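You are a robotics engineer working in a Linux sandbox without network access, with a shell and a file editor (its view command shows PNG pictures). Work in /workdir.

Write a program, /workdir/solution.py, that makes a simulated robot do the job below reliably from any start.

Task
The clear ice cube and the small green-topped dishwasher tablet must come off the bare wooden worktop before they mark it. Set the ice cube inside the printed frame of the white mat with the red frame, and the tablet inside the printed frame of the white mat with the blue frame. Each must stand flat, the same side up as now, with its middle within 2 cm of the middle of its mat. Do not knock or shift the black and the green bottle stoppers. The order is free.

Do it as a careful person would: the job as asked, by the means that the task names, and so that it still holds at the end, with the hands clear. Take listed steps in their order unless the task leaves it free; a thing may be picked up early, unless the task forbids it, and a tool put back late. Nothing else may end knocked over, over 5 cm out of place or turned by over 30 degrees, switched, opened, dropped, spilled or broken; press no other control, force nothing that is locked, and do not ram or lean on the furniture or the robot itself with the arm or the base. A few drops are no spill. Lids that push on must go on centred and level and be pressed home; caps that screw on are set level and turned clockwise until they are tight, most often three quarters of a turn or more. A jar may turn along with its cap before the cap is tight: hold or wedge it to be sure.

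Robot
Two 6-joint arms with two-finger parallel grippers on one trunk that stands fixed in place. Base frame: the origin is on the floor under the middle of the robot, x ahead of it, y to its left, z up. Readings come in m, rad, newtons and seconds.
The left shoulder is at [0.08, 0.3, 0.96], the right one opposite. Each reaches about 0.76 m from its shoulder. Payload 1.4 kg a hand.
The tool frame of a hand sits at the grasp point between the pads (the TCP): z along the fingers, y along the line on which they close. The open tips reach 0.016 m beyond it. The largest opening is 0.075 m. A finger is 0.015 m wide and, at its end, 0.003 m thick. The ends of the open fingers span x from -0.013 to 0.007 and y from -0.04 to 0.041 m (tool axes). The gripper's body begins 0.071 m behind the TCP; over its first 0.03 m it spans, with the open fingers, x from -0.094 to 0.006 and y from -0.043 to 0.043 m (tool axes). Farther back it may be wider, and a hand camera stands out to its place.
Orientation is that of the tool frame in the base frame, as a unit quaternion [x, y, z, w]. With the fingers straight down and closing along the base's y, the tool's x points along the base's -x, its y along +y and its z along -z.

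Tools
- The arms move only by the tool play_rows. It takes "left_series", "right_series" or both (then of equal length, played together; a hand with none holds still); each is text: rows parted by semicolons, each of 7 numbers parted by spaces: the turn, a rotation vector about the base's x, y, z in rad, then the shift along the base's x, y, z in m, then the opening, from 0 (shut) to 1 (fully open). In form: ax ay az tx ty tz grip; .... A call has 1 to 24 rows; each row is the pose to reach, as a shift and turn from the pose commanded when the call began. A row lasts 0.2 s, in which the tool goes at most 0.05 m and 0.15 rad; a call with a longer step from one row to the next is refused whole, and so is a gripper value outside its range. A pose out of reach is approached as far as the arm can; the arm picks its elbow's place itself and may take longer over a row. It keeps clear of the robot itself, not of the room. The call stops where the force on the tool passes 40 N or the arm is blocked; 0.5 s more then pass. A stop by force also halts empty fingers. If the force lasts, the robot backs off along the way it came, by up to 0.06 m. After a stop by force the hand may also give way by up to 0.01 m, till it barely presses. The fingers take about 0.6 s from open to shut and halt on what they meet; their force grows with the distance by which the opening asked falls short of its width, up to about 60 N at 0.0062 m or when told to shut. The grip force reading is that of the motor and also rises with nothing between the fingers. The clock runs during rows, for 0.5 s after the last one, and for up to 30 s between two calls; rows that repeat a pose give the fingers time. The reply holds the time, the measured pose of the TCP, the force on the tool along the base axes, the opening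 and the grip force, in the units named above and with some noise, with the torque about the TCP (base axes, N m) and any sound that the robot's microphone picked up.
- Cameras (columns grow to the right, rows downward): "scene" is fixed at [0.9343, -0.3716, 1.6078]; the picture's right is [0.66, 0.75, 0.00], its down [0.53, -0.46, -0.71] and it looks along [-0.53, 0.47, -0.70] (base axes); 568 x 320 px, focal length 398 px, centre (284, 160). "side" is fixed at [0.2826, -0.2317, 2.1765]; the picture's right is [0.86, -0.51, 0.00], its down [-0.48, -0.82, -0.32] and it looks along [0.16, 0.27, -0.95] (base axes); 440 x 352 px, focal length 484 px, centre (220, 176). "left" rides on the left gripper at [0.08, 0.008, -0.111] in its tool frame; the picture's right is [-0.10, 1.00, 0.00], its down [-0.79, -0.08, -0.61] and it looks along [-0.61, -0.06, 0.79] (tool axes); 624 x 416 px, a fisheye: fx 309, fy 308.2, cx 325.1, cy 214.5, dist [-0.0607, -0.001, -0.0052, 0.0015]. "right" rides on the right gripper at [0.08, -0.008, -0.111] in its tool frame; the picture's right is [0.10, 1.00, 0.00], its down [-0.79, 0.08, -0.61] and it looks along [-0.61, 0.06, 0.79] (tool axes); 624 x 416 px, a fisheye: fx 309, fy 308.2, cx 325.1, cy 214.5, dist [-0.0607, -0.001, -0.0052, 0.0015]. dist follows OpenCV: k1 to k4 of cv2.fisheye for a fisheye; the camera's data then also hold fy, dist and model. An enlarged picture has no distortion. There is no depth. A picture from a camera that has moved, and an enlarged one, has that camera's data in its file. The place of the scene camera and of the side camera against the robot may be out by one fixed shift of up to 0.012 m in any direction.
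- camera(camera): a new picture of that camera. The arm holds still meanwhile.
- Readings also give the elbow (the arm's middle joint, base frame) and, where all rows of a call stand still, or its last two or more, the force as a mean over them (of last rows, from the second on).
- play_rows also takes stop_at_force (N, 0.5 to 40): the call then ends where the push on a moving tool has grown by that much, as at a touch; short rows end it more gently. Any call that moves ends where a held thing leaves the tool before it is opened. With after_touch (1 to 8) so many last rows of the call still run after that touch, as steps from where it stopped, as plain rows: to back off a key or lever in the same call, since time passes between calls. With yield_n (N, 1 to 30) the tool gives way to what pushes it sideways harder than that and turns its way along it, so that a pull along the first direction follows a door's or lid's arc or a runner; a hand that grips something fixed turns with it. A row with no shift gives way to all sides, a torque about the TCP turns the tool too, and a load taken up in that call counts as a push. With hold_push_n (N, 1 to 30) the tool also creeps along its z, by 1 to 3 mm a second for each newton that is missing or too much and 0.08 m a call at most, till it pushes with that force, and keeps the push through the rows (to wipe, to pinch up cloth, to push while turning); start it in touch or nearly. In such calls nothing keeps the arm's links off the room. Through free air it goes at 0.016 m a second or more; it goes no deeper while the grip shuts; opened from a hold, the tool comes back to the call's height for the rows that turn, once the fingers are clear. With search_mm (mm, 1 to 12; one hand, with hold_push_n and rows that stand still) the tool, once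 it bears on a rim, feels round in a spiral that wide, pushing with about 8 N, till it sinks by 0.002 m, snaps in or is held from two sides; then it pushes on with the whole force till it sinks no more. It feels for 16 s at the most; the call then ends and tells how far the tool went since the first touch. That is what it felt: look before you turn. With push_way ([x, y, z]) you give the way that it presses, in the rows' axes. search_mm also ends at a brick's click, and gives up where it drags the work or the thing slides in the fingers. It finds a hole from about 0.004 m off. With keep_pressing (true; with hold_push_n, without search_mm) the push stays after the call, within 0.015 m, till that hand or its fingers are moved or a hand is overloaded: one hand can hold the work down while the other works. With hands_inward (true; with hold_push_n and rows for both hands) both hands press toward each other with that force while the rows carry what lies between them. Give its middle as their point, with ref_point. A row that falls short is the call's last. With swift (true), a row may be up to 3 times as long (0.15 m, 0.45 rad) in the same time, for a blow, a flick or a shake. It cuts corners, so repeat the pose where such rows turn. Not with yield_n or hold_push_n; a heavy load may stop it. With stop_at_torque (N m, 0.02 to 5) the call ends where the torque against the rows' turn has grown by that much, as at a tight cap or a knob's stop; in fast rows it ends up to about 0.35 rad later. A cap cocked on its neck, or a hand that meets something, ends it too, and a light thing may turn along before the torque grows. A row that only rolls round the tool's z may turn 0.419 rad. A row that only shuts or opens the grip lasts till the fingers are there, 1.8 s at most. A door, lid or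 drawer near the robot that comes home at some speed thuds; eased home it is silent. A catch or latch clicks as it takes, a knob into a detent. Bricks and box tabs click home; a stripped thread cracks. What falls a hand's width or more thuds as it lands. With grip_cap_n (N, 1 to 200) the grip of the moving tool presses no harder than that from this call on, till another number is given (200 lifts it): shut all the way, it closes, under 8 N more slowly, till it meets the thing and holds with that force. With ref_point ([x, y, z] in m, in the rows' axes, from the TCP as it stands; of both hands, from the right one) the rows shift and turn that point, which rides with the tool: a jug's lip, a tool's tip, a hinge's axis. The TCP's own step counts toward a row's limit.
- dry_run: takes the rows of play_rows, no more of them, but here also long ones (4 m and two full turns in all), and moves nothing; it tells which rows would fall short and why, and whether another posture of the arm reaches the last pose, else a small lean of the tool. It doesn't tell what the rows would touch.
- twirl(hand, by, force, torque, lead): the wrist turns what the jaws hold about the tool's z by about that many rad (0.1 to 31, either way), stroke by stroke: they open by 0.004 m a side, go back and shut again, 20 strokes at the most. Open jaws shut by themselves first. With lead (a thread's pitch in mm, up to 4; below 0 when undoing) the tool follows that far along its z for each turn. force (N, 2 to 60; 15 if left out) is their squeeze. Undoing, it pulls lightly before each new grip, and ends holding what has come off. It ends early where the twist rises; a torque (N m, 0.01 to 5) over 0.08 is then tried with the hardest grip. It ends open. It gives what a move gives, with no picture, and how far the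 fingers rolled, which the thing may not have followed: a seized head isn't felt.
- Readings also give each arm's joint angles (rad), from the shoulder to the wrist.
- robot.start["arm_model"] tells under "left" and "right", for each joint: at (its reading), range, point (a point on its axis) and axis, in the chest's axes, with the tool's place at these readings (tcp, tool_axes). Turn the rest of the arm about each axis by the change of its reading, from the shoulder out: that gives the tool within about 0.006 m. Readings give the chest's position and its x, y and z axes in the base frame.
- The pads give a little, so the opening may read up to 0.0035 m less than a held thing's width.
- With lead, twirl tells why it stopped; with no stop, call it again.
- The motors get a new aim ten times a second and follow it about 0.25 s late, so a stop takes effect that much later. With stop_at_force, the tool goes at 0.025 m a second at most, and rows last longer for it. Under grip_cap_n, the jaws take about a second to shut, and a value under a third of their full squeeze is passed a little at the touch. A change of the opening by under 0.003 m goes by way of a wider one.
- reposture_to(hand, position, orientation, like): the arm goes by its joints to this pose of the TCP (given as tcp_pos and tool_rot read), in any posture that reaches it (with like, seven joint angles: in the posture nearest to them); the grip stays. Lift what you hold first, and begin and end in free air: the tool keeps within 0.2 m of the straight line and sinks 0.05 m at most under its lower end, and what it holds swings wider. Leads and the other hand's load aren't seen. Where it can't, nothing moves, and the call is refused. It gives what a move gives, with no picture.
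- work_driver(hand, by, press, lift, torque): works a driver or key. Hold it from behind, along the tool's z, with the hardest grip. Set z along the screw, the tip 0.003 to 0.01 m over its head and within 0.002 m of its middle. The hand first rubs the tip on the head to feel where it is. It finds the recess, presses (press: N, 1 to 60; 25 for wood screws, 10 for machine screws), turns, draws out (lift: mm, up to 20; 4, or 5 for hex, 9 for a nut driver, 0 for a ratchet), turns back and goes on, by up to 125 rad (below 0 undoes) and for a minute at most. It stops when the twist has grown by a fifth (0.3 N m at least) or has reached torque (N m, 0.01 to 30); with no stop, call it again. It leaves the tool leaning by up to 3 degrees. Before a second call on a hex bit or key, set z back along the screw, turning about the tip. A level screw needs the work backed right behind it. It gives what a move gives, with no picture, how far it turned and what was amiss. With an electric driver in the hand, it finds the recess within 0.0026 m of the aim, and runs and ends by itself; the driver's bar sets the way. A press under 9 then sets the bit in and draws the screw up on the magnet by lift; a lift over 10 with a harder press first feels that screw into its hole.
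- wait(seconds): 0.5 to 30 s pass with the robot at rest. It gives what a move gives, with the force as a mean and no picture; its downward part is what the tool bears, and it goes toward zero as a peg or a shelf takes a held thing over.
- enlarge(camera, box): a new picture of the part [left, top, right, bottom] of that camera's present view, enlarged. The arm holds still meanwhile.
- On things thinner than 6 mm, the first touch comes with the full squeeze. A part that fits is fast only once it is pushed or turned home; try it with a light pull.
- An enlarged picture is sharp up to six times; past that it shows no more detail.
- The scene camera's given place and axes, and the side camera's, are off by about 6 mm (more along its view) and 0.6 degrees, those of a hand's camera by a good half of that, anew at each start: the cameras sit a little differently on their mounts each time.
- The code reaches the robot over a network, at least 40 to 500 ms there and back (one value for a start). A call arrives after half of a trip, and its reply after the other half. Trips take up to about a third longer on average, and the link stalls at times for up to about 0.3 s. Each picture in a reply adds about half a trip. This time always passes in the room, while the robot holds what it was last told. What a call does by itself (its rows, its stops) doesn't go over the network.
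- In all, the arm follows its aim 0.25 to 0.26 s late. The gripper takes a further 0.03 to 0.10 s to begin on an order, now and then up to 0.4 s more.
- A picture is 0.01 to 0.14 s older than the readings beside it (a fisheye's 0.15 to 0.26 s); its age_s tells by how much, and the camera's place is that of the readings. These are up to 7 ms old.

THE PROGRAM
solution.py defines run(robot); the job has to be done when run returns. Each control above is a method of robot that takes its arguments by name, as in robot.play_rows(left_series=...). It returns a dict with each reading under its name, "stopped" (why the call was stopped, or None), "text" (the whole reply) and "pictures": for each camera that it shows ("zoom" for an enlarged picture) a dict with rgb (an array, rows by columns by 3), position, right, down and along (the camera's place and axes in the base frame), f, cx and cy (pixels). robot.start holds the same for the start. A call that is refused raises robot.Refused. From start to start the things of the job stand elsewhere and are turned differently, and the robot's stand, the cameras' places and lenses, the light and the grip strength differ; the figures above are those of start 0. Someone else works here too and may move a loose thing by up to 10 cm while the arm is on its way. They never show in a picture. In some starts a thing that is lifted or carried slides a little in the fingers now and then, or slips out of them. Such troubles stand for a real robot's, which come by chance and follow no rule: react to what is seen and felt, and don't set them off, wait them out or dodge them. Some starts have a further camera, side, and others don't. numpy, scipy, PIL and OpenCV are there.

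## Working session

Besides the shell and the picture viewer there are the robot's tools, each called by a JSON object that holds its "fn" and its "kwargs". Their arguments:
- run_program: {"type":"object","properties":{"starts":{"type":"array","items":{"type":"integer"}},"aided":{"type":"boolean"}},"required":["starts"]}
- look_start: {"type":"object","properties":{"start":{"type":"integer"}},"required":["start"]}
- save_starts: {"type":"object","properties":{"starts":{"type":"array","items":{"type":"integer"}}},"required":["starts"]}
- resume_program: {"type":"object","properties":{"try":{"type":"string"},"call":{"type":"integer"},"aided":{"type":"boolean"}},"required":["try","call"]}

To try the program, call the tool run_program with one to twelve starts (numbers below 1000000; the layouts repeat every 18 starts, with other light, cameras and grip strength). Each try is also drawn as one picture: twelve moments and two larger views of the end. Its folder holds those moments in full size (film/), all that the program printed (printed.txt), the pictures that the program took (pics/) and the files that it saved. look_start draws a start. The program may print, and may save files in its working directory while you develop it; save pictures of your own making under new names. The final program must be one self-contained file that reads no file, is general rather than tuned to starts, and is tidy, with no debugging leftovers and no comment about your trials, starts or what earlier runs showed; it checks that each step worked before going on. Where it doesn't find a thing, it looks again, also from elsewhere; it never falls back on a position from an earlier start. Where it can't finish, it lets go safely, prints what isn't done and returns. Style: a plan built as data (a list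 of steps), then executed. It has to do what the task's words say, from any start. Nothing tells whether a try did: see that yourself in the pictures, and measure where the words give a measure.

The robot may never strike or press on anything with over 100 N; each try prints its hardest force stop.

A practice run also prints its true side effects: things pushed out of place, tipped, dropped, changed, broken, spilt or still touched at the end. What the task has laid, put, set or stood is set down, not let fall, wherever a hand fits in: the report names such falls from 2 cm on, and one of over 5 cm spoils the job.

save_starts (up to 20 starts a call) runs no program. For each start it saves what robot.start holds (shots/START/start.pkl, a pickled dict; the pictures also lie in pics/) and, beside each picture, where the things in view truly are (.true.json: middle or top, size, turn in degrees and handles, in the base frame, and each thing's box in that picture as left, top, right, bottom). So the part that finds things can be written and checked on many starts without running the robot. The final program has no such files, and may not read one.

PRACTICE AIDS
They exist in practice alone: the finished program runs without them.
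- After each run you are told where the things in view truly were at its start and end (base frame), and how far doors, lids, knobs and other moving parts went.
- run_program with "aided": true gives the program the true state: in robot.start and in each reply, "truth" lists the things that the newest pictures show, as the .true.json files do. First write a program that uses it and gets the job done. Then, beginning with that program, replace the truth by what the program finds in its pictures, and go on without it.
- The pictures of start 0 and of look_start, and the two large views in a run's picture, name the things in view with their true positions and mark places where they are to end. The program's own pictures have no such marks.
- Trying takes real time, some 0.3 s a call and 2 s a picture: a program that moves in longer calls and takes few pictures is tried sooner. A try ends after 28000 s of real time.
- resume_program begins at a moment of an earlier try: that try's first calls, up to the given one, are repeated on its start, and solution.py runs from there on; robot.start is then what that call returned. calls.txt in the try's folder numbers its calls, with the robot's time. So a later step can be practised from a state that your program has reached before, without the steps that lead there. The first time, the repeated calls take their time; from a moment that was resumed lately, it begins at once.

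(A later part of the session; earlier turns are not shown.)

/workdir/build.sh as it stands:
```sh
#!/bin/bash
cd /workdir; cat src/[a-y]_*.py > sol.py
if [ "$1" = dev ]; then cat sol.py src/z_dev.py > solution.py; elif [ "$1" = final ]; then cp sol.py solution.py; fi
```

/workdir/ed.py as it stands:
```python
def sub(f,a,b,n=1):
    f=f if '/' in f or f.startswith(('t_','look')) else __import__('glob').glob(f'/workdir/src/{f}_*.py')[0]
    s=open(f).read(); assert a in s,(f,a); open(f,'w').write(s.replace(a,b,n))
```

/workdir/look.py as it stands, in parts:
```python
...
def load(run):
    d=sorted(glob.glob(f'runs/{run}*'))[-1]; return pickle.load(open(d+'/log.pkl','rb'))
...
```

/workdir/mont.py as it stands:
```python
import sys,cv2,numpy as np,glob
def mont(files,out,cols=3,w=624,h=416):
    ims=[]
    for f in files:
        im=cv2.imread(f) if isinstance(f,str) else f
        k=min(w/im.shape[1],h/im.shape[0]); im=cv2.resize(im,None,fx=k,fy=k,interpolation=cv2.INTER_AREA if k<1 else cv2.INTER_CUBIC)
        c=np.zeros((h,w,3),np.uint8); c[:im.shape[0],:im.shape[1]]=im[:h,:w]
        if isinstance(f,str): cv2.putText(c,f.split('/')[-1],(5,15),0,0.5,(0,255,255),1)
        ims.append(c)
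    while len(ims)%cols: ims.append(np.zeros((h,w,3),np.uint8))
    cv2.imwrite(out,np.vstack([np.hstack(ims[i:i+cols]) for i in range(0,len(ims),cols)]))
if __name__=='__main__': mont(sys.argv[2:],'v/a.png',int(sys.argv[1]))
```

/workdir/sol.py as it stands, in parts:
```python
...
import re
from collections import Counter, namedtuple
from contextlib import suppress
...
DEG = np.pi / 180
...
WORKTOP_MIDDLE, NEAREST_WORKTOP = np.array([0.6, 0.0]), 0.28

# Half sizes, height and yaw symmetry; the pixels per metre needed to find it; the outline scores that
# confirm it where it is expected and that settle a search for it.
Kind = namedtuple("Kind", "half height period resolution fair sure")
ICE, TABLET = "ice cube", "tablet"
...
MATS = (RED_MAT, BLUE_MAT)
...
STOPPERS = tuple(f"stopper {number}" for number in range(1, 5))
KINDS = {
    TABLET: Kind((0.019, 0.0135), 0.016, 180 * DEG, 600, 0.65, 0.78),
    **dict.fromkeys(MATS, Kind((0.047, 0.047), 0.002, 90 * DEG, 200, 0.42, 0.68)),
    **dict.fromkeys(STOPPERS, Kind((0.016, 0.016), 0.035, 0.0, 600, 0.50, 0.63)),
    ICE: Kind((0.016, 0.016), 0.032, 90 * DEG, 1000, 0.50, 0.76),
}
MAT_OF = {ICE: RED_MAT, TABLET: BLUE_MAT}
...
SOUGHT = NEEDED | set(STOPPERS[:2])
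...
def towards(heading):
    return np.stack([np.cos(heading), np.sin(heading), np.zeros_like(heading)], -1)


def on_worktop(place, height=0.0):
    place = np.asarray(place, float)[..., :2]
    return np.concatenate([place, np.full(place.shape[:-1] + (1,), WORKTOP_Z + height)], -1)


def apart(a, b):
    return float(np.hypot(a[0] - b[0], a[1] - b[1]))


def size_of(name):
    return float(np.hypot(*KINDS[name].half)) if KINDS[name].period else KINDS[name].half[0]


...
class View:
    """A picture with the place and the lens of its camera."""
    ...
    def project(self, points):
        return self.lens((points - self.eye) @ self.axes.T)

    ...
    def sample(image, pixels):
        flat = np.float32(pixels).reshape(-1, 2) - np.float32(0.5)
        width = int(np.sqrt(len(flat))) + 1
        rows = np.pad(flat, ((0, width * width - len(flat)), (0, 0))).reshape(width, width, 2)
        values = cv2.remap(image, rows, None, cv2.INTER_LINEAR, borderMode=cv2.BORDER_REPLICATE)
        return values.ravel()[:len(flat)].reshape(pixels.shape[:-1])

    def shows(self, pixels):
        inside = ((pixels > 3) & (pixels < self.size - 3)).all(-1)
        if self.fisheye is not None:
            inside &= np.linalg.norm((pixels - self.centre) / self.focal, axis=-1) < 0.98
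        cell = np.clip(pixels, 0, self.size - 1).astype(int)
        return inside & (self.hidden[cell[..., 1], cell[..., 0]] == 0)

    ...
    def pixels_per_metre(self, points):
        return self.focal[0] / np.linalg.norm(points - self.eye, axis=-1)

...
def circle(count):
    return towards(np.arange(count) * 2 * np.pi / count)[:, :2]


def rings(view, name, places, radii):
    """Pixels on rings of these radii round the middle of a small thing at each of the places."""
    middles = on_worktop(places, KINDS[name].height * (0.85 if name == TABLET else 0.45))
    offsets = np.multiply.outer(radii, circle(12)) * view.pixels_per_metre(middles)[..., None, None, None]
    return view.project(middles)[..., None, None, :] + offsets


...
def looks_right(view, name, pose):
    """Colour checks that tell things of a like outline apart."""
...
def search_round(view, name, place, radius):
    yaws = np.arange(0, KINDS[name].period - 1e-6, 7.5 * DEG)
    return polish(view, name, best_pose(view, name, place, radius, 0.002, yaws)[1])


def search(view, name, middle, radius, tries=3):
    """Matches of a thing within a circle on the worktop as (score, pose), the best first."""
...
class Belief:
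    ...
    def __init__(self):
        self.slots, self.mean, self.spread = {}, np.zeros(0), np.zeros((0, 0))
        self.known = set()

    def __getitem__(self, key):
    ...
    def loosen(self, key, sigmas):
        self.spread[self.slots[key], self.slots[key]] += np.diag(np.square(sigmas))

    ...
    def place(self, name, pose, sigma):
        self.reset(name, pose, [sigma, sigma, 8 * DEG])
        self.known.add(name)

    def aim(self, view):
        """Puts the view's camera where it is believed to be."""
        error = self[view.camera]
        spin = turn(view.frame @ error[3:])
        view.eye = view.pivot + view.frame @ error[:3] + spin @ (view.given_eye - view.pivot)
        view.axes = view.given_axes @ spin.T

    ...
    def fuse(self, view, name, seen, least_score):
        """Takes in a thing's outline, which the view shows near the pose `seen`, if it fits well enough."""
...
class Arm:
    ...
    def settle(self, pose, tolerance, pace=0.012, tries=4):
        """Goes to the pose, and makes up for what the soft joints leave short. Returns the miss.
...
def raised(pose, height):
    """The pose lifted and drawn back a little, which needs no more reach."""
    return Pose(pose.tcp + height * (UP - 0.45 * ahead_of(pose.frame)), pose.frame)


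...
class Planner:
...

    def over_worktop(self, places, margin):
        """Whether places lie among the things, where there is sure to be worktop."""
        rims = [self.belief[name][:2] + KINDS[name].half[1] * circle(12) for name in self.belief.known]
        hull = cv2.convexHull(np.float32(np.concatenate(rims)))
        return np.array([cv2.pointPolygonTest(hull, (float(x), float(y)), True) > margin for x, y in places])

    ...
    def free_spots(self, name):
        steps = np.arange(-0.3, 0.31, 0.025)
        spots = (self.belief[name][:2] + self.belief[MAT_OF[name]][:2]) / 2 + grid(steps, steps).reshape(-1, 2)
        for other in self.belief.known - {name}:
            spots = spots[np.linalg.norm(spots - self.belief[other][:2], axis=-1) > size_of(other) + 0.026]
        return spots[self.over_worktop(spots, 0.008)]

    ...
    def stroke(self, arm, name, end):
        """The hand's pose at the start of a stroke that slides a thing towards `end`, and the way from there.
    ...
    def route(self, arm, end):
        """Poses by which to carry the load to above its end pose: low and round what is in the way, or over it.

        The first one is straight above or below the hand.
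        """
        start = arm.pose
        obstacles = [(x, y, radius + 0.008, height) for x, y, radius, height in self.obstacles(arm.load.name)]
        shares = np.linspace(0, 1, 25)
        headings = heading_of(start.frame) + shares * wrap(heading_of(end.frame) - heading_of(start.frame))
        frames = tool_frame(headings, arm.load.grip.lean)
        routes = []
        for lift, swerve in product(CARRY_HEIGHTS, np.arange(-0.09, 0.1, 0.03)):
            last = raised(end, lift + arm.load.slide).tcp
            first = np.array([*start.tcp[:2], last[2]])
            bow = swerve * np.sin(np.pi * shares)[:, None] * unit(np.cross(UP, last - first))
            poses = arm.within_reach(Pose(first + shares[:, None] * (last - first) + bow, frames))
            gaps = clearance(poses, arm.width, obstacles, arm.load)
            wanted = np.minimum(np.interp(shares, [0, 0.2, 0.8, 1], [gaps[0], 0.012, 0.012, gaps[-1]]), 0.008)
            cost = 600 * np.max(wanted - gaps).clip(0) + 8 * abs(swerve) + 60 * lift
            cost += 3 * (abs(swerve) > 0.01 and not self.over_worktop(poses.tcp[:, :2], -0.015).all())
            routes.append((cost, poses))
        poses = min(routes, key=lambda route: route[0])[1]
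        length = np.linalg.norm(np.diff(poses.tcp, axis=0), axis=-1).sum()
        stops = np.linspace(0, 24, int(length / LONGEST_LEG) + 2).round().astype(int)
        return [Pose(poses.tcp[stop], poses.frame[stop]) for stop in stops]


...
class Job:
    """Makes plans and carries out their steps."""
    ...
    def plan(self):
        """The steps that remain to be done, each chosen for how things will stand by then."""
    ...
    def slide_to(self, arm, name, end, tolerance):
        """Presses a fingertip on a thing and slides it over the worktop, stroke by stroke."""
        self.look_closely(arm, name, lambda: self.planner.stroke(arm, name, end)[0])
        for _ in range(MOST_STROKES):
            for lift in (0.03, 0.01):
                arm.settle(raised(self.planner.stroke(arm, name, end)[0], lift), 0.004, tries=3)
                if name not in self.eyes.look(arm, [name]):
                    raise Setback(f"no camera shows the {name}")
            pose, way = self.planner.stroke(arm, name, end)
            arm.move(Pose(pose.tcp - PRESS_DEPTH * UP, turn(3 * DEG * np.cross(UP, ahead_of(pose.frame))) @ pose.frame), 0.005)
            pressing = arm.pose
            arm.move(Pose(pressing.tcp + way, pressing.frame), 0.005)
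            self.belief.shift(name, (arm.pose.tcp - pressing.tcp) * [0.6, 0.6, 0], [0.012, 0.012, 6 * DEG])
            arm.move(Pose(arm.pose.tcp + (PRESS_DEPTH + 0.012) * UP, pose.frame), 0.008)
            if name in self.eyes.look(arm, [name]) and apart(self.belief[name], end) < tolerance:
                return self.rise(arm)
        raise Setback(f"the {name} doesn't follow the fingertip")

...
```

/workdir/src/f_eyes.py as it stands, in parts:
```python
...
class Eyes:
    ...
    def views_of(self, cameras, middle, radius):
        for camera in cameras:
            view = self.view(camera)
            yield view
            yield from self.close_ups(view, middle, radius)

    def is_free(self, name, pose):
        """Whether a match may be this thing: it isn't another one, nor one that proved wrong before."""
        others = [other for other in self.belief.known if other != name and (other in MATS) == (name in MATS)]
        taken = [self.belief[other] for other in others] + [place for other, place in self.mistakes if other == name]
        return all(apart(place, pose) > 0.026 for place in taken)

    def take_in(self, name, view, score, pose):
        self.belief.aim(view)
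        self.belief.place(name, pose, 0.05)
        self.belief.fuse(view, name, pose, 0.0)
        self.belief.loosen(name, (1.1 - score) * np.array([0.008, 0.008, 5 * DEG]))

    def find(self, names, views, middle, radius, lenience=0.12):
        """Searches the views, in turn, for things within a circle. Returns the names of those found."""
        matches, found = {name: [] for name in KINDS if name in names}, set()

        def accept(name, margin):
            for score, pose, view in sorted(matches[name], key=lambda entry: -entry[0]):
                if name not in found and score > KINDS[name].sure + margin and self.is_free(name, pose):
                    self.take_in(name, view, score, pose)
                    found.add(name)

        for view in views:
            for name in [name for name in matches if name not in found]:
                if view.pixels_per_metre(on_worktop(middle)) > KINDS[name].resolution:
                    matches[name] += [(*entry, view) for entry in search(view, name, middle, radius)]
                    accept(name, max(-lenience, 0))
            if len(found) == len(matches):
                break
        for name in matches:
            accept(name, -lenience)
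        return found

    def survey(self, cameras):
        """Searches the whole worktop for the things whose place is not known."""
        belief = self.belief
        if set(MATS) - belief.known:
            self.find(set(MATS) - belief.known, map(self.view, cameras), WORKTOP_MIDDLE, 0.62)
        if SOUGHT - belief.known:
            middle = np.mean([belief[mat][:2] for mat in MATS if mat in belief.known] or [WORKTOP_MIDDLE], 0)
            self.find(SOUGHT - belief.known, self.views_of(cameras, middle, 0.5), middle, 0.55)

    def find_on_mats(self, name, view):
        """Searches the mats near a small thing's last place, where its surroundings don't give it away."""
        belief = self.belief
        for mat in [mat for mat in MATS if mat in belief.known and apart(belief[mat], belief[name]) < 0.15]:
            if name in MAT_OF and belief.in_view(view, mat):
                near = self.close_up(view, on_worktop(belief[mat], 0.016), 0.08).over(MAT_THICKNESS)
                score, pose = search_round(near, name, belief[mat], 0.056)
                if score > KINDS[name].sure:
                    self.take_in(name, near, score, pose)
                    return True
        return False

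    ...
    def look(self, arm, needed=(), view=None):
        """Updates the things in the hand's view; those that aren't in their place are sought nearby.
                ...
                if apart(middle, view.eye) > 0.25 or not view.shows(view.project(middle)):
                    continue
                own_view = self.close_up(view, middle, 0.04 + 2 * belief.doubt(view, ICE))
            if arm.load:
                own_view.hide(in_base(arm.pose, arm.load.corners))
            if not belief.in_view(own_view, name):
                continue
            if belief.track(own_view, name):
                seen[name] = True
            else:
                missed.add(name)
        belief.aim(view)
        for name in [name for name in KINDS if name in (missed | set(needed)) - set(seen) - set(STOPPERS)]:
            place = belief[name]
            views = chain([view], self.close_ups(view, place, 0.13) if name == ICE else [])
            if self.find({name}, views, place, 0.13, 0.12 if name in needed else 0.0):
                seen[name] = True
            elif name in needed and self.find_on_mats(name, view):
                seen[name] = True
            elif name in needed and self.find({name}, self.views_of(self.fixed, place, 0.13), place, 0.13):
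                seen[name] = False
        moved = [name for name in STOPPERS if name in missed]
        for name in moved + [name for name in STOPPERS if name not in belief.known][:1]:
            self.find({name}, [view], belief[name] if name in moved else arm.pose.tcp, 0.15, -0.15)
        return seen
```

View /workdir/runs/019_start17/film.png

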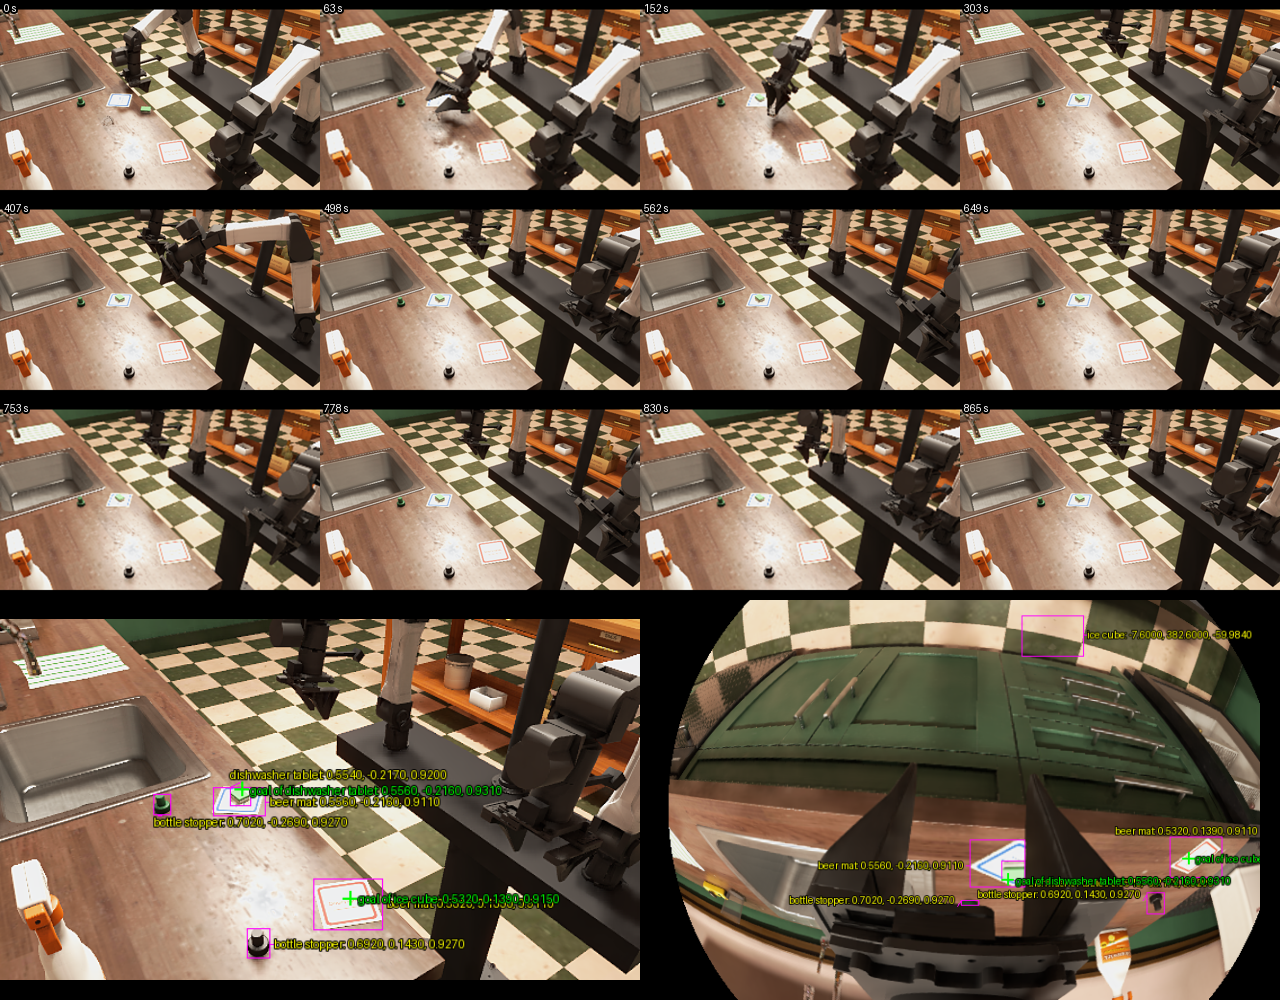

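```bash
cd /workdir && grep -v mount runs/019_start16/dev.txt | cut -c1-200 | head -24; grep -v mount runs/019_start11/dev.txt | cut -c1-200 | head -30; python3 - <<'E'
import pickle
L=pickle.load(open('/workdir/runs/019_start16/log.pkl','rb'))
print([(i+1,k.get('camera')) for i,(n,k,r) in enumerate(L['calls'][:45]) if n!='play_rows'])
E
```

```text
survey []
    survey #4: red-t* 0.97 [-8.5 -16.0]0; bluet* 0.84 [-5.9 -12.6]0; tablt* 0.91 [-6.5 -12.7]-0; stop1* 0.83 [-7.4 -14.5]; ice e* 0.93 [-6.9 -12.9]-1; stop2* 0.95 [-7.5 -11.9]
draw_in ['tablet']
size_up ['tablet']
      t5 move->[399 -302 15] miss [12.6 0.4 0.7][-0.0 -0.6 0.1] F[0 -1 -2] w75.1 r1 
      t8 move->[386 -302 90] miss [59.5 -0.9 -1.4][0.0 0.1 -0.1] F[5 -1 2] w75.1 r2 
      t11 move->[553 -91 110] miss [60.8 24.7 -9.5][-1.0 1.5 0.5] F[-1 -1 2] w75.1 r2 
    look e=[6.6 -3.9 3.8][0.3 4.5 -1.3] #9: tablt 0.94 [-7.2 -5.9]-0; red-t 0.76 [-7.1 -5.4]-0; bluet 0.98 [-9.8 -2.8]-0; stop1 0.92 [-10.0 -3.0]; stop2 0.98 [-9.4 -2.8]; ice e 0.98 [-10.2 -2.0]-1
      t18 move->[563 -77 143] miss [-1.1 1.7 0.2][-0.4 0.6 -0.3] F[1 -0 2] w75.1 r48 
    look e=[-3.3 -13.7 10.2][1.9 2.4 -1.3] #12: tablt 0.96 [-0.1 10.8]1; bluet 0.62 [1.6 7.9]1; ice e 0.98 [-3.3 8.4]-0
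      t21 move->[596 -55 88] miss [-0.0 0.5 0.7][0.1 -0.0 0.4] F[-1 -2 1] w75.1 r36 
    look e=[-2.2 -12.3 11.8][2.6 1.7 -0.9] #15: tablt 0.96 [0.3 9.4]0; stop2 0.99 [2.9 9.9]; ice e 0.99 [-3.4 8.1]-0
      t24 move->[603 -52 68] miss [-0.8 0.5 -1.3][0.2 -0.0 0.3] F[0 -0 2] w75.1 r37 
    look e=[-1.4 -12.2 12.9][2.7 1.7 -0.9] #22: stop2 0.99 [2.5 8.1]; ice e 0.94 [-2.9 6.2]-1
SETBACK no camera shows the tablet
draw_in ['tablet']
size_up ['tablet']
      t29 move->[595 -56 90] miss [0.1 -0.6 3.2][-0.1 -0.0 -0.4] F[4 2 -1] w75.1 r40 
      t34 move->[562 -70 110] miss [67.6 32.4 -2.2][-0.3 -0.5 -0.0] F[1 0 -3] w75.1 r-1 
    look e=[-0.3 0.6 15.9][0.6 3.7 -1.3] #26: tablt 0.94 [14.4 -3.1]-0; red-t 0.82 [4.5 8.5]1; bluet 0.98 [4.6 9.4]0; stop1 0.93 [4.5 9.7]; stop2 0.98 [8.9 9.6]; ice e 0.97 [1.8 8.0]-1
      t40 move->[577 -65 143] miss [-0.2 1.8 -3.0][0.1 -0.2 -0.1] F[-0 -1 1] w75.1 r41 
    look e=[-3.9 -9.0 16.4][2.4 2.1 -1.6] #29: tablt 0.95 [8.7 11.5]1; bluet 0.95 [8.0 9.1]0; ice e 0.97 [4.2 8.8]-1
      t43 move->[603 -55 88] miss [1.6 1.5 5.3][0.5 -0.5 -0.0] F[-4 -2 -0] w75.1 r40 
      t44 move->[603 -55 88] miss [0.5 -0.8 1.7][-0.2 -0.3 -0.2] F[-4 -2 -0] w75.1 r39 
survey []
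    survey #7: red-t* 0.89 [0.5 -1.3]1; bluet* 0.97 [0.7 -0.8]-0; tablt* 0.98 [-0.1 -3.2]0; stop1* 0.85 [-1.5 -1.5]; ice e* 0.89 [-2.3 -1.9]3; stop2* 0.76 [-3.1 -2.1]
draw_in ['ice cube']
size_up ['ice cube']
      t9 move->[398 297 15] miss [-0.2 0.8 0.4][-0.0 -0.3 0.1] F[-0 0 -2] w74.9 r77 
      t11 move->[398 297 90] miss [0.1 -0.7 -5.4][0.0 0.7 0.1] F[-7 -1 -4] w74.9 r-1000 
      t14 move->[679 179 110] miss [56.2 -12.2 -0.7][0.5 -0.3 -0.2] F[-6 2 -2] w74.9 r2 
    look e=[1.3 0.4 0.7][0.3 1.7 0.9] #12: bluet 0.99 [0.9 -5.1]0; stop1 0.98 [1.1 -4.3]; stop2 0.92 [-0.6 -2.3]; ice e 0.98 [-2.1 -3.6]2
      t21 move->[691 174 159] miss [-5.0 4.8 8.7][-0.4 -0.6 0.5] F[3 -1 -0] w74.9 r39 
    look e=[-1.4 -4.3 2.8][0.1 1.4 0.4] #15: ice e 0.79 [1.8 -1.7]2
      t25 move->[719 171 104] miss [1.6 -0.3 2.1][-0.2 -0.4 0.2] F[-6 2 1] w74.9 r37 
    look e=[-1.7 -3.5 3.4][0.2 1.4 0.4] #18: ice e 0.96 [1.4 -1.1]2
      t28 move->[727 170 84] miss [-0.4 -0.4 0.1][0.1 -0.1 -0.1] F[-10 3 -2] w74.9 r35 
    look e=[-1.3 -3.6 3.6][0.3 1.3 0.4] #21: ice e 0.98 [1.0 -1.4]2
      t32 move->[731 168 58] miss [-4.0 2.5 -18.4][0.6 2.7 0.1] F[-6 2 2] w74.8 r28 
      t35 move->[686 172 77] miss [-3.1 -0.4 -1.1][0.2 0.4 0.4] F[6 -1 1] w74.8 r74 
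      t37 move->[689 172 106] miss [1.1 0.5 9.9][-0.3 -1.3 -0.3] F[-1 1 -3] w74.9 r64 
    look e=[-1.3 -4.8 4.2][0.2 1.3 0.4] #26: ice e 0.90 [-0.7 -3.0]2
approach ['left', 'tablet', '']
      t46 move->[509 165 104] miss [2.0 -0.4 -2.1][-0.7 -1.2 -0.3] F[0 0 -1] w74.9 r76 
    look e=[0.1 -2.9 4.9][-0.8 1.5 1.8] #29: tablt 0.97 [3.4 -4.8]1; red-t 0.99 [1.8 -4.5]1; bluet 0.98 [5.6 -4.2]0; stop1 0.97 [5.0 -3.1]; stop2 0.86 [4.4 0.2]
      t49 move->[509 167 104] miss [2.1 1.3 0.5][0.4 -0.1 0.1] F[3 -3 1] w74.9 r84 
pick_up ['left', 'tablet', ''] cost 0.53 lean 50 h 19 ah 5 tw 0 op 53
      t51 move->[533 177 47] miss [1.8 0.0 -1.2][0.6 0.2 0.2] F[-2 -1 2] w53.1 r104 
    look e=[-0.1 -3.7 3.1][-0.7 1.7 1.8] #32: tablt 0.95 [2.5 -3.4]1; red-t 0.90 [1.3 -2.5]1; bluet 0.81 [5.9 -4.0]0; stop1 0.85 [5.2 -2.6]
      t54 move->[542 181 25] miss [1.9 -0.4 7.8][-0.4 -1.2 0.3] F[-2 -0 1] w53.1 r108 
      t56 move->[542 181 25] miss [-1.2 1.1 3.2][0.3 0.0 0.1] F[4 -2 -1] w53.1 r107 
    look e=[0.8 -3.3 3.5][-0.7 1.7 1.8] #35: tablt 0.94 [2.4 -3.8]1
      t59 move->[544 182 19] miss [0.3 -1.0 -0.7][-0.0 0.2 0.1] F[-6 1 1] w53.1 r108 
      grip w26.4 f15.9 z19.5 F[1 -1 0]
[(1, 'scene'), (2, 'scene'), (3, 'scene'), (4, 'scene'), (8, 'right'), (9, 'right'), (11, 'right'), (12, 'right'), (14, 'right'), (15, 'right'), (17, 'right'), (18, 'right'), (19, 'scene'), (20, 'scene'), (21, 'scene'), (22, 'scene'), (25, 'right'), (26, 'right'), (28, 'right'), (29, 'right'), (32, 'right'), (33, 'right'), (35, 'right'), (36, 'right'), (37, 'scene'), (38, 'scene'), (39, 'scene'), (40, 'scene'), (43, 'right'), (44, 'right')]
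```

```bash
cd /workdir && python3 - <<'E'
import pickle,glob,re
L=pickle.load(open('/workdir/runs/019_start17/log.pkl','rb'))
for l in L['looks'][:6]: print(l[0],l[1],l[2],l[4].round(3))
print([(i+1,n,k.get('camera')) for i,(n,k,r) in enumerate(L['calls'][:26])])
for d in sorted(glob.glob('runs/01[2-9]_*/dev.txt')):
    l=[x for x in open(d) if 'survey #' in x][:1]
    if l: print(d[5:-8],re.search(r'#\d+',l[0])[0],re.findall(r'(?:stop\d|ice e)\* (\S+) \[(\S+ \S+)\]',l[0]))
E
```

```text
0 scene red-framed mat [0.527 0.135 1.212]
0 scene blue-framed mat [ 0.552 -0.218  0.946]
2 scene tablet [ 0.497 -0.092  2.492]
2 scene ice cube [ 0.652 -0.093  0.313]
5 scene stopper 1 [ 0.699 -0.27   0.023]
24 side stopper 2 [ 0.275 -0.355  0.002]
[(1, 'camera', 'scene'), (2, 'camera', 'scene'), (3, 'enlarge', 'scene'), (4, 'enlarge', 'scene'), (5, 'enlarge', 'scene'), (6, 'enlarge', 'scene'), (7, 'enlarge', 'scene'), (8, 'enlarge', 'scene'), (9, 'enlarge', 'scene'), (10, 'enlarge', 'scene'), (11, 'enlarge', 'scene'), (12, 'enlarge', 'scene'), (13, 'camera', 'side'), (14, 'enlarge', 'side'), (15, 'enlarge', 'side'), (16, 'enlarge', 'side'), (17, 'enlarge', 'side'), (18, 'enlarge', 'side'), (19, 'enlarge', 'side'), (20, 'enlarge', 'side'), (21, 'enlarge', 'side'), (22, 'enlarge', 'side'), (23, 'enlarge', 'side'), (24, 'enlarge', 'side'), (25, 'enlarge', 'side'), (26, 'play_rows', None)]
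012_start0 #3 [('0.93', '-3.6 1.5'), ('0.85', '-2.8 1.1'), ('0.87', '-2.9 1.2')]
012_start10 #14 [('0.89', '4.1 -14.1'), ('0.91', '4.3 -13.3'), ('0.97', '3.2 -10.1')]
012_start2 #16 [('0.99', '-4.7 -12.8'), ('0.90', '-6.7 -13.7'), ('0.60', '-4.7 -2.3')]
012_start4 #4 [('0.71', '-13.1 -22.7'), ('0.91', '-14.0 -23.0'), ('0.67', '-12.1 -19.9')]
012_start5 #5 [('0.98', '3.5 -16.5'), ('0.90', '6.1 -16.6'), ('0.86', '3.9 -19.3')]
012_start6 #9 [('0.96', '-10.1 -2.7'), ('0.85', '-9.3 0.7'), ('0.97', '-7.4 -2.7')]
012_start8 #6 [('0.93', '4.0 5.7'), ('0.93', '4.7 4.4'), ('0.87', '5.3 5.2')]
012_start9 #5 [('0.89', '1.1 -2.2'), ('0.95', '0.8 -1.7'), ('0.97', '1.2 -2.5')]
013_start10 #14 [('0.89', '4.1 -14.1'), ('0.91', '4.3 -13.3'), ('0.97', '3.2 -10.1')]
013_start11 #7 [('0.85', '-1.5 -1.5'), ('0.89', '-2.3 -1.9'), ('0.76', '-3.1 -2.1')]
013_start12 #6 [('0.93', '-1.0 5.1'), ('0.72', '-1.5 5.2'), ('0.97', '0.3 6.8')]
013_start13 #11 [('0.87', '-6.4 -7.6'), ('0.94', '-7.3 -9.1'), ('0.96', '-7.8 -5.7')]
013_start14 #4 [('0.92', '-5.7 5.3'), ('0.91', '-7.3 5.5'), ('0.95', '-6.8 2.9')]
013_start15 #15 [('0.90', '-0.3 -3.8'), ('0.79', '-1.0 -4.7'), ('0.90', '-0.6 -3.3')]
013_start16 #4 [('0.83', '-7.4 -14.5'), ('0.93', '-6.9 -12.9'), ('0.95', '-7.5 -11.9')]
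013_start17 #25 [('0.93', '-5.1 0.1'), ('0.92', '-3.5 -0.7'), ('0.65', '-426.7 -86.3')]
014_start3 #8 [('0.93', '-4.0 6.4'), ('0.75', '-5.0 -6.7'), ('0.96', '-4.4 5.1')]
015_start21 #18 [('0.92', '-3.4 0.4'), ('0.96', '-4.7 1.6'), ('0.95', '-10.2 -8.9')]
015_start3 #8 [('0.93', '-4.0 6.4'), ('0.75', '-5.0 -6.7'), ('0.96', '-4.4 5.1')]
016_start21 #18 [('0.92', '-3.4 0.4'), ('0.96', '-4.7 1.6'), ('0.95', '-10.2 -9.0')]
016_start3 #8 [('0.93', '-4.0 6.4'), ('0.75', '-5.0 -6.7'), ('0.96', '-4.4 5.1')]
017_start0 #3 [('0.93', '-3.6 1.5'), ('0.85', '-2.8 1.1'), ('0.87', '-2.9 1.2')]
017_start1 #7 [('0.92', '1.7 -7.5'), ('0.82', '2.1 -7.8'), ('0.96', '2.9 -5.5')]
017_start2 #16 [('0.99', '-4.7 -12.8'), ('0.90', '-6.7 -13.7'), ('0.60', '-4.7 -2.3')]
017_start4 #4 [('0.71', '-13.1 -22.7'), ('0.91', '-14.0 -23.0'), ('0.67', '-12.1 -19.9')]
017_start5 #5 [('0.98', '3.5 -16.5'), ('0.90', '6.1 -16.6'), ('0.86', '3.9 -19.3')]
017_start6 #9 [('0.96', '-10.1 -2.7'), ('0.85', '-9.3 0.7'), ('0.97', '-7.4 -2.7')]
017_start7 #7 [('0.83', '9.8 4.5'), ('0.87', '7.2 4.4'), ('0.85', '10.4 2.6')]
017_start8 #6 [('0.93', '4.0 5.7'), ('0.93', '4.7 4.4'), ('0.87', '5.3 5.2')]
017_start9 #5 [('0.89', '1.1 -2.2'), ('0.95', '0.8 -1.7'), ('0.97', '1.2 -2.5')]
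018_start100 #9 [('0.91', '1.8 2.0'), ('0.93', '1.0 2.7'), ('0.93', '0.9 3.9')]
018_start101 #14 [('0.95', '2.2 -8.6'), ('0.92', '0.9 -11.0'), ('0.90', '0.2 -9.6')]
018_start102 #40 [('0.87', '-7.5 -19.1'), ('0.92', '-3.6 -16.4'), ('0.68', '2.9 -0.3')]
018_start103 #4 [('0.88', '5.7 -1.6'), ('0.90', '4.7 -3.1'), ('0.95', '7.4 -2.4')]
018_start104 #24 [('0.95', '-2.5 -4.2'), ('0.74', '-3.3 -4.1'), ('0.94', '-7.5 -0.1')]
018_start105 #30 [('0.52', '-8.2 7.8'), ('0.94', '-4.6 10.5'), ('0.96', '1.1 12.1')]
018_start106 #4 [('0.85', '3.7 -3.3'), ('0.95', '4.5 -2.6'), ('0.81', '2.2 -1.7')]
018_start107 #22 [('0.89', '5.9 0.5'), ('0.89', '8.6 0.3'), ('0.63', '-0.9 8.5')]
018_start108 #3 [('0.89', '5.4 -5.6'), ('0.81', '6.0 -6.6'), ('0.96', '6.6 -5.9')]
018_start109 #6 [('0.88', '-4.5 -6.6'), ('0.88', '-3.8 -6.2'), ('0.98', '-5.3 -5.9')]
018_start110 #5 [('0.97', '5.5 5.2'), ('0.76', '6.6 4.4'), ('0.90', '8.2 3.5')]
018_start112 #8 [('0.88', '5.0 3.0'), ('0.92', '5.5 2.3'), ('0.74', '4.4 2.7')]
019_start11 #7 [('0.85', '-1.5 -1.5'), ('0.89', '-2.3 -1.9'), ('0.76', '-3.1 -2.1')]
019_start16 #4 [('0.83', '-7.4 -14.5'), ('0.93', '-6.9 -12.9'), ('0.95', '-7.5 -11.9')]
019_start17 #25 [('0.93', '-5.1 0.1'), ('0.92', '-3.5 -0.7'), ('0.65', '-426.7 -86.3')]
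```

```bash
cd /workdir && cat > t_stop.py <<'E'
import pickle,sys
from sol import *
from mont import mont
L=pickle.load(open(f'/workdir/runs/{sys.argv[1]}/log.pkl','rb'))
ims=[]
for t in L['start']['truth']:
  if 'stopper' in t['name'] and t['centre'][1]>float(sys.argv[2]) and t['centre'][1]<float(sys.argv[3]):
    p=np.array(t['centre'])
    for i,(n,k,r) in enumerate(L['calls']):
        if n=='play_rows': break
        v=View(list(r['pictures'].values())[0],k['camera'])
        px=v.project(p)
        if not v.shows(px): continue
        s,pose=search_round(v,STOPPERS[0],p,0.03)
        pixels=rings(v,STOPPERS[0],pose,[0.004,0.008,0.029,0.034])
        col=np.stack([v.sample(c,pixels) for c in (v.light,v.green,v.blue)],-1)
        wood=np.median(col[2:].reshape(-1,3),0)
        print(i+1,k['camera'],'ppm %.0f'%v.pixels_per_metre(p),'score %.2f'%s,(pose[:2]-p[:2]).round(3),looks_right(v,STOPPERS[0],pose),'wood',np.exp(wood[0]).round(),wood[1:].round(3),'in',(np.median(col[:2],(0,1))-wood).round(2),[(round(a,2),b.round(3)) for a,b in search(v,STOPPERS[0],p,0.05)])
        h=int(0.06*v.pixels_per_metre(p)); x,y=px.astype(int)
        ims.append(cv2.resize(np.uint8(v.rgb[max(y-h,0):y+h,max(x-h,0):x+h,::-1]),(300,300)))
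mont(ims,'v/a.png',4,300,300)
E
python3 t_stop.py 019_start17 0 1
```

```text
1 scene ppm 588 score 0.72 [-0.001  0.004] True wood 215.0 [-0.043 -0.08 ] in [-1.92 -0.09 -0.15] [(np.float64(0.59), array([0.691, 0.149, 0.   ]))]
2 scene ppm 588 score 0.72 [-0.001  0.004] True wood 216.0 [-0.041 -0.078] in [-1.9  -0.1  -0.14] [(np.float64(0.72), array([0.691, 0.147, 0.   ]))]
4 scene ppm 1543 score 0.75 [-0.001  0.004] True wood 191.0 [-0.058 -0.104] in [-2.09 -0.06 -0.1 ] [(np.float64(0.65), array([0.691, 0.149, 0.   ]))]
13 side ppm 508 score 0.59 [-0.009 -0.   ] True wood 135.0 [-0.15  -0.249] in [-0.3   0.1   0.15] [(np.float64(0.59), array([0.683, 0.143, 0.   ]))]
22 side ppm 1770 score 0.52 [-0.01 -0.  ] True wood 104.0 [-0.148 -0.243] in [-0.29  0.1   0.15] [(np.float64(0.52), array([0.682, 0.143, 0.   ]))]
```

View /workdir/v/a.png

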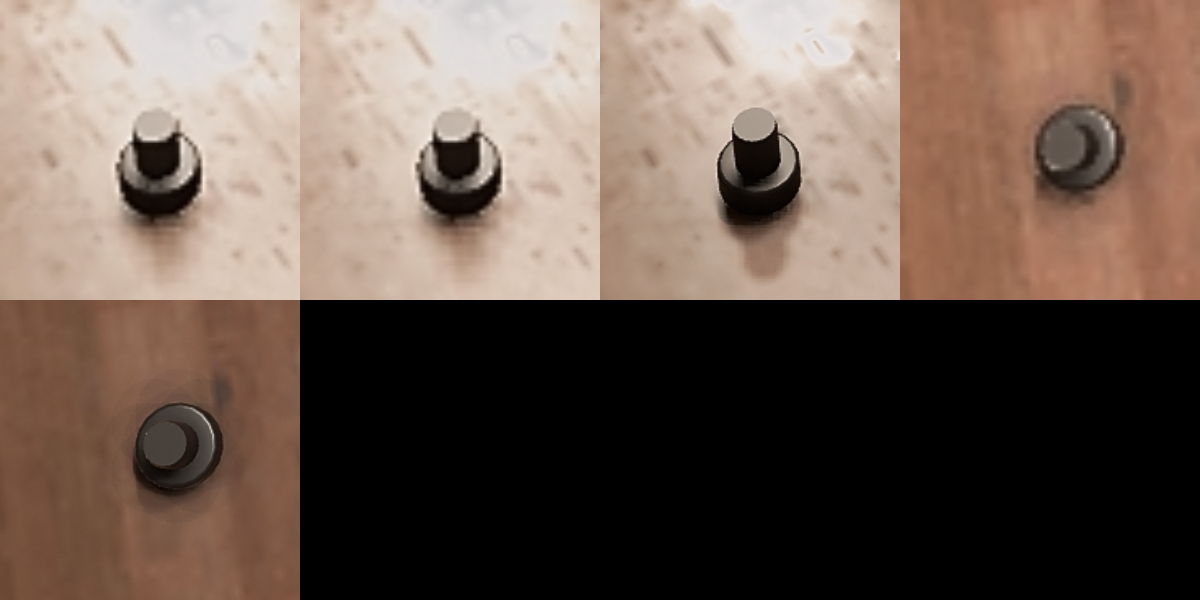

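```bash
cd /workdir && python3 - <<'E'
from ed import sub
sub('a','''# Half sizes, height and yaw symmetry; the pixels per metre needed to find it; the outline scores that
# confirm it where it is expected and that settle a search for it.
Kind = namedtuple("Kind", "half height period resolution fair sure")''','''# Half sizes, height and yaw symmetry; the pixels per metre needed to find it; the outline scores that confirm
# it where it is expected, that will do where a search finds nothing better, and that end a search at once.
Kind = namedtuple("Kind", "half height period resolution fair likely sure")''')
sub('a','600, 0.65, 0.78)','600, 0.65, 0.66, 0.78)')
sub('a','200, 0.42, 0.68)','200, 0.42, 0.56, 0.68)')
sub('a','600, 0.50, 0.63)','600, 0.50, 0.51, 0.78)')
sub('a','1000, 0.50, 0.76)','1000, 0.50, 0.64, 0.76)')
sub('a','Counter, namedtuple','Counter, defaultdict, namedtuple')
sub('d','''        self.known = set()
''','''        self.known, self.confirmed = set(), set()
''')
s=open('src/f_eyes.py').read()
a=s.index('    def take_in('); b=s.index('    def find_on_mats(')
s=s[:a]+'''    def take_in(self, name, view, score, pose):
        self.belief.aim(view)
        self.belief.place(name, pose, 0.05)
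        self.belief.fuse(view, name, pose, 0.0)
        self.belief.loosen(name, (1.1 - score) * np.array([0.008, 0.008, 5 * DEG]))
        self.belief.confirmed.discard(name)

    def find(self, names, views, middle, radius, lenient=True):
        """Searches the views, in turn, for things within a circle. Returns whether all of them were found."""
        missing = {name: STOPPERS[0] if name in STOPPERS else name for name in KINDS if name in names}
        matches = defaultdict(list)

        def accept(name, least_score):
            for score, pose, view in sorted(matches[missing[name]], key=lambda entry: -entry[0]):
                if score > least_score and self.is_free(name, pose):
                    self.take_in(name, view, score, pose)
                    del missing[name]
                    return

        for view in views:
            for model in set(missing.values()):
                if view.pixels_per_metre(on_worktop(middle)) > KINDS[model].resolution:
                    matches[model] += [(*entry, view) for entry in search(view, model, middle, radius)]
            for name in list(missing):
                accept(name, KINDS[name].sure)
            if SOUGHT.isdisjoint(missing):
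                return not missing
        for name in list(missing) if lenient else ():
            accept(name, KINDS[name].likely)
        return not missing

    def survey(self, cameras):
        """Searches the whole worktop for the things whose place is not known."""
        belief = self.belief
        if set(MATS) - belief.known:
            self.find(set(MATS) - belief.known, map(self.view, cameras), WORKTOP_MIDDLE, 0.62)
        if SOUGHT - belief.known:
            middle = np.mean([belief[mat][:2] for mat in MATS if mat in belief.known] or [WORKTOP_MIDDLE], 0)
            self.find(set(KINDS) - belief.known, self.views_of(cameras, middle, 0.5), middle, 0.55)

'''+s[b:]
open('src/f_eyes.py','w').write(s)
sub('f','''                seen[name] = True
            else:
                missed.add(name)''','''                seen[name] = True
                belief.confirmed.add(name)
            else:
                missed.add(name)''')
sub('f','0.13, 0.12 if name in needed else 0.0)','0.13, lenient=name in needed)')
sub('f','0.15, -0.15)','0.15, lenient=False)')
sub('g','''    def over_worktop(self, places, margin):
        """Whether places lie among the things, where there is sure to be worktop."""
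        rims = [self.belief[name][:2] + KINDS[name].half[1] * circle(12) for name in self.belief.known]
''','''    def over_worktop(self, places, name, margin):
        """Whether places are sure to be on the worktop: they lie between the mats, the place where this thing
        is taken, and the things that a hand's camera has confirmed."""
        landmarks = self.belief.known & self.belief.confirmed.union(MATS) | {name}
        rims = [self.belief[thing][:2] + KINDS[thing].half[1] * circle(12) for thing in landmarks]
''')
sub('g','self.over_worktop(spots, 0.008)','self.over_worktop(spots, name, 0.014)')
sub('g','self.over_worktop(poses.tcp[:, :2], -0.015)','self.over_worktop(poses.tcp[:, :2], arm.load.name, -0.004)')
sub('h','''            for lift in (0.03, 0.01):
                arm.settle(raised(self.planner.stroke(arm, name, end)[0], lift), 0.004, tries=3)
                if name not in self.eyes.look(arm, [name]):
''','''            for lift, needed in ((0.03, {name}), (0.01, set())):
                arm.settle(raised(self.planner.stroke(arm, name, end)[0], lift), 0.004, tries=3)
                if needed - set(self.eyes.look(arm, needed)):
''')
E
./build.sh dev; python3 t_plan2.py; cat t_plan.py
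```

```text
0 [('approach', ['left', 'ice cube', 'red-framed mat']), ('approach', ['left', 'tablet', 'blue-framed mat'])] 0.9s
1 [('approach', ['left', 'ice cube', 'red-framed mat']), ('approach', ['right', 'tablet', 'blue-framed mat'])] 1.0s
2 [('approach', ['left', 'ice cube', 'red-framed mat']), ('approach', ['right', 'tablet', 'blue-framed mat'])] 0.9s
3 [('draw_in', ['red-framed mat']), ('approach', ['left', 'ice cube', 'red-framed mat']), ('approach', ['left', 'tablet', [0.63, 0.02, -0.79]]), ('approach', ['right', 'tablet', 'blue-framed mat']), ('push_back', ['red-framed mat'])] 1.7s
4 [('approach', ['left', 'ice cube', 'red-framed mat']), ('approach', ['right', 'tablet', 'blue-framed mat'])] 0.9s
5 [('approach', ['left', 'ice cube', 'red-framed mat']), ('approach', ['right', 'tablet', 'blue-framed mat'])] 0.9s
6 [('approach', ['left', 'ice cube', 'red-framed mat']), ('approach', ['right', 'tablet', 'blue-framed mat'])] 0.7s
7 [('approach', ['left', 'ice cube', 'red-framed mat']), ('approach', ['right', 'tablet', 'blue-framed mat'])] 0.6s
8 [('approach', ['right', 'ice cube', 'red-framed mat']), ('approach', ['right', 'tablet', 'blue-framed mat'])] 0.6s
9 [('approach', ['left', 'ice cube', 'red-framed mat']), ('approach', ['right', 'tablet', 'blue-framed mat'])] 0.8s
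10 [('approach', ['right', 'ice cube', 'red-framed mat']), ('approach', ['right', 'tablet', 'blue-framed mat'])] 0.8s
11 [('approach', ['left', 'tablet', 'blue-framed mat']), ('approach', ['left', 'ice cube', 'red-framed mat'])] 0.6s
12 [('approach', ['left', 'ice cube', 'red-framed mat']), ('approach', ['right', 'tablet', 'blue-framed mat'])] 0.7s
13 [('approach', ['left', 'ice cube', 'red-framed mat']), ('approach', ['right', 'tablet', 'blue-framed mat'])] 0.7s
14 [('approach', ['right', 'ice cube', 'red-framed mat']), ('approach', ['right', 'tablet', 'blue-framed mat'])] 0.7s
15 [('approach', ['left', 'ice cube', 'red-framed mat']), ('approach', ['right', 'tablet', 'blue-framed mat'])] 0.7s
16 [('approach', ['left', 'ice cube', 'red-framed mat']), ('approach', ['right', 'tablet', 'blue-framed mat'])] 1.0s
17 [('approach', ['right', 'ice cube', 'red-framed mat']), ('approach', ['right', 'tablet', 'blue-framed mat'])] 0.8s
from sol import *
import pickle,time,sys
LAY=pickle.load(open('layouts.pkl','rb'))
class R: pass
for n in map(int,sys.argv[1:]) if sys.argv[1:] else range(18):
    r=R(); r.start=pickle.load(open(f'shots/{n}/start.pkl','rb')); j=Job(r)
    for k,v in LAY[n].items(): j.belief.place({'green stopper':STOPPERS[0],'black stopper':STOPPERS[1]}.get(k,k),v,0.001)
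    out=[]; t=time.time()
    for name in MAT_OF:
        cost,legs=j.planner.legs(name); s=f'{name[:3]} {cost:.1f}'
        for arm,goal in legs if np.isfinite(cost) else ():
            c=j.planner.choose(arm,name,goal); ob=j.planner.obstacles(name); p=j.planner.pick_pose(name,c.grip,c.twist); pc,h=j.planner.place_choice(arm,goal,c.grip,c.opening,ob); q=j.planner.place_pose(arm,goal,c.grip,h)[0]
            s+=f' {arm.side[0]} l{c.grip.lean/DEG:.0f} ah{c.grip.ahead*1e3:.0f} tw{c.twist/DEG:.0f} op{c.opening*1e3:.0f} r{arm.spare_reach(p)*1e3:.0f}/{arm.spare_reach(q)*1e3:.0f} g{clearance(p,c.opening,ob)*1e3:.0f}/{clearance(q,c.opening,ob)*1e3:.0f}'
            if goal.spot is not None: s+=' via '+str(goal.spot[:2].round(2)); j.belief.place(name,goal.spot,0.001)
        j.belief.place(name,LAY[n][name],0.001)
        out.append(s)
    print(n,' | '.join(out),'%.1fs'%(time.time()-t))
```

```bash
cd /workdir && cat > t_mc.py <<'E'
from sol import *
import pickle,time,sys,json,glob
LAY=pickle.load(open('layouts.pkl','rb'))
class R: pass
rng=np.random.default_rng(int(sys.argv[1])); C=Counter()
for n in range(18):
    r=R(); r.start=pickle.load(open(f'shots/{n}/start.pkl','rb')); j=Job(r)
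    lay={{'green stopper':STOPPERS[0],'black stopper':STOPPERS[1]}.get(k,k):np.array(v,float) for k,v in LAY[n].items()}
    edge=min(v[0]-size_of(k) for k,v in lay.items())-0.01
    for rep in range(int(sys.argv[2])):
        name=[ICE,TABLET][rep%2]
        while True:
            p=lay[name]+np.r_[rng.uniform(.05,.1)*towards(rng.uniform(0,7))[:2],rng.uniform(-.5,.5)]
            if p[0]>edge+0.02 and all(apart(p,v)>size_of(k)+size_of(name)+0.01 for k,v in lay.items() if k!=name): break
        for k,v in lay.items(): j.belief.place(k,p if k==name else v,0.001)
        for conf in (set(),set(lay)):
            j.belief.confirmed=conf
            P=j.plan(); a=[s.action.__name__ for s in P]
            if 'size_up' not in a: break
        kind='infeasible' if 'size_up' in a else ('needs confirmed ' if conf else '')+('draw ' if any(s.action.__name__=='draw_in' and s.arguments[0] in MAT_OF for s in P) else '')+('relay' if a.count('approach')>2 else 'direct')
        C[kind]+=1
        if kind not in('direct','relay'): print(n,name,p.round(3),'reach %.3f'%np.hypot(p[0]-.06,abs(p[1])-.3),kind,'gaps',sorted((round(apart(p,v),3),k[:5]) for k,v in lay.items() if k!=name)[:2],flush=True)
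print(C)
E
(python3 t_mc.py 1 10 > mc1.txt &  python3 t_mc.py 2 10 > mc2.txt; wait); cat mc1.txt mc2.txt
```

```text
3 tablet [0.672 0.08  0.349] reach 0.650 infeasible gaps [(0.114, 'ice c'), (0.14, 'stopp')]
3 tablet [0.695 0.064 0.416] reach 0.678 infeasible gaps [(0.113, 'stopp'), (0.14, 'ice c')]
6 ice cube [0.743 0.022 2.057] reach 0.737 draw direct gaps [(0.114, 'stopp'), (0.16, 'table')]
9 ice cube [0.711 0.059 1.978] reach 0.694 draw direct gaps [(0.118, 'stopp'), (0.119, 'red-f')]
11 ice cube [ 0.76   0.215 -0.011] reach 0.705 draw direct gaps [(0.076, 'stopp'), (0.137, 'stopp')]
11 ice cube [0.788 0.178 0.21 ] reach 0.739 draw direct gaps [(0.096, 'stopp'), (0.122, 'stopp')]
11 ice cube [ 0.811  0.188 -0.717] reach 0.759 draw direct gaps [(0.083, 'stopp'), (0.145, 'stopp')]
11 ice cube [ 0.8    0.184 -0.691] reach 0.749 draw direct gaps [(0.087, 'stopp'), (0.136, 'stopp')]
13 ice cube [0.724 0.062 0.487] reach 0.705 draw direct gaps [(0.099, 'stopp'), (0.247, 'blue-')]
17 ice cube [ 0.744 -0.053 -1.386] reach 0.727 draw direct gaps [(0.202, 'stopp'), (0.22, 'stopp')]
17 ice cube [ 0.725 -0.073 -1.359] reach 0.703 draw direct gaps [(0.197, 'stopp'), (0.219, 'stopp')]
Counter({'direct': 161, 'draw direct': 9, 'relay': 8, 'infeasible': 2})
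3 tablet [0.719 0.137 0.534] reach 0.679 infeasible gaps [(0.109, 'ice c'), (0.138, 'stopp')]
6 ice cube [0.757 0.072 2.516] reach 0.733 draw direct gaps [(0.063, 'stopp'), (0.17, 'red-f')]
6 ice cube [0.735 0.055 2.026] reach 0.718 draw direct gaps [(0.088, 'stopp'), (0.168, 'red-f')]
11 ice cube [ 0.796  0.214 -0.117] reach 0.741 draw direct gaps [(0.059, 'stopp'), (0.155, 'stopp')]
11 ice cube [0.785 0.185 0.084] reach 0.734 draw direct gaps [(0.09, 'stopp'), (0.126, 'stopp')]
17 ice cube [ 0.735 -0.036 -1.252] reach 0.725 draw direct gaps [(0.184, 'stopp'), (0.235, 'stopp')]
17 ice cube [ 0.75  -0.06  -0.974] reach 0.731 draw direct gaps [(0.211, 'stopp'), (0.215, 'stopp')]
17 ice cube [ 0.748 -0.064 -1.314] reach 0.728 draw direct gaps [(0.21, 'stopp'), (0.215, 'stopp')]
Counter({'direct': 160, 'relay': 12, 'draw direct': 7, 'infeasible': 1})
```

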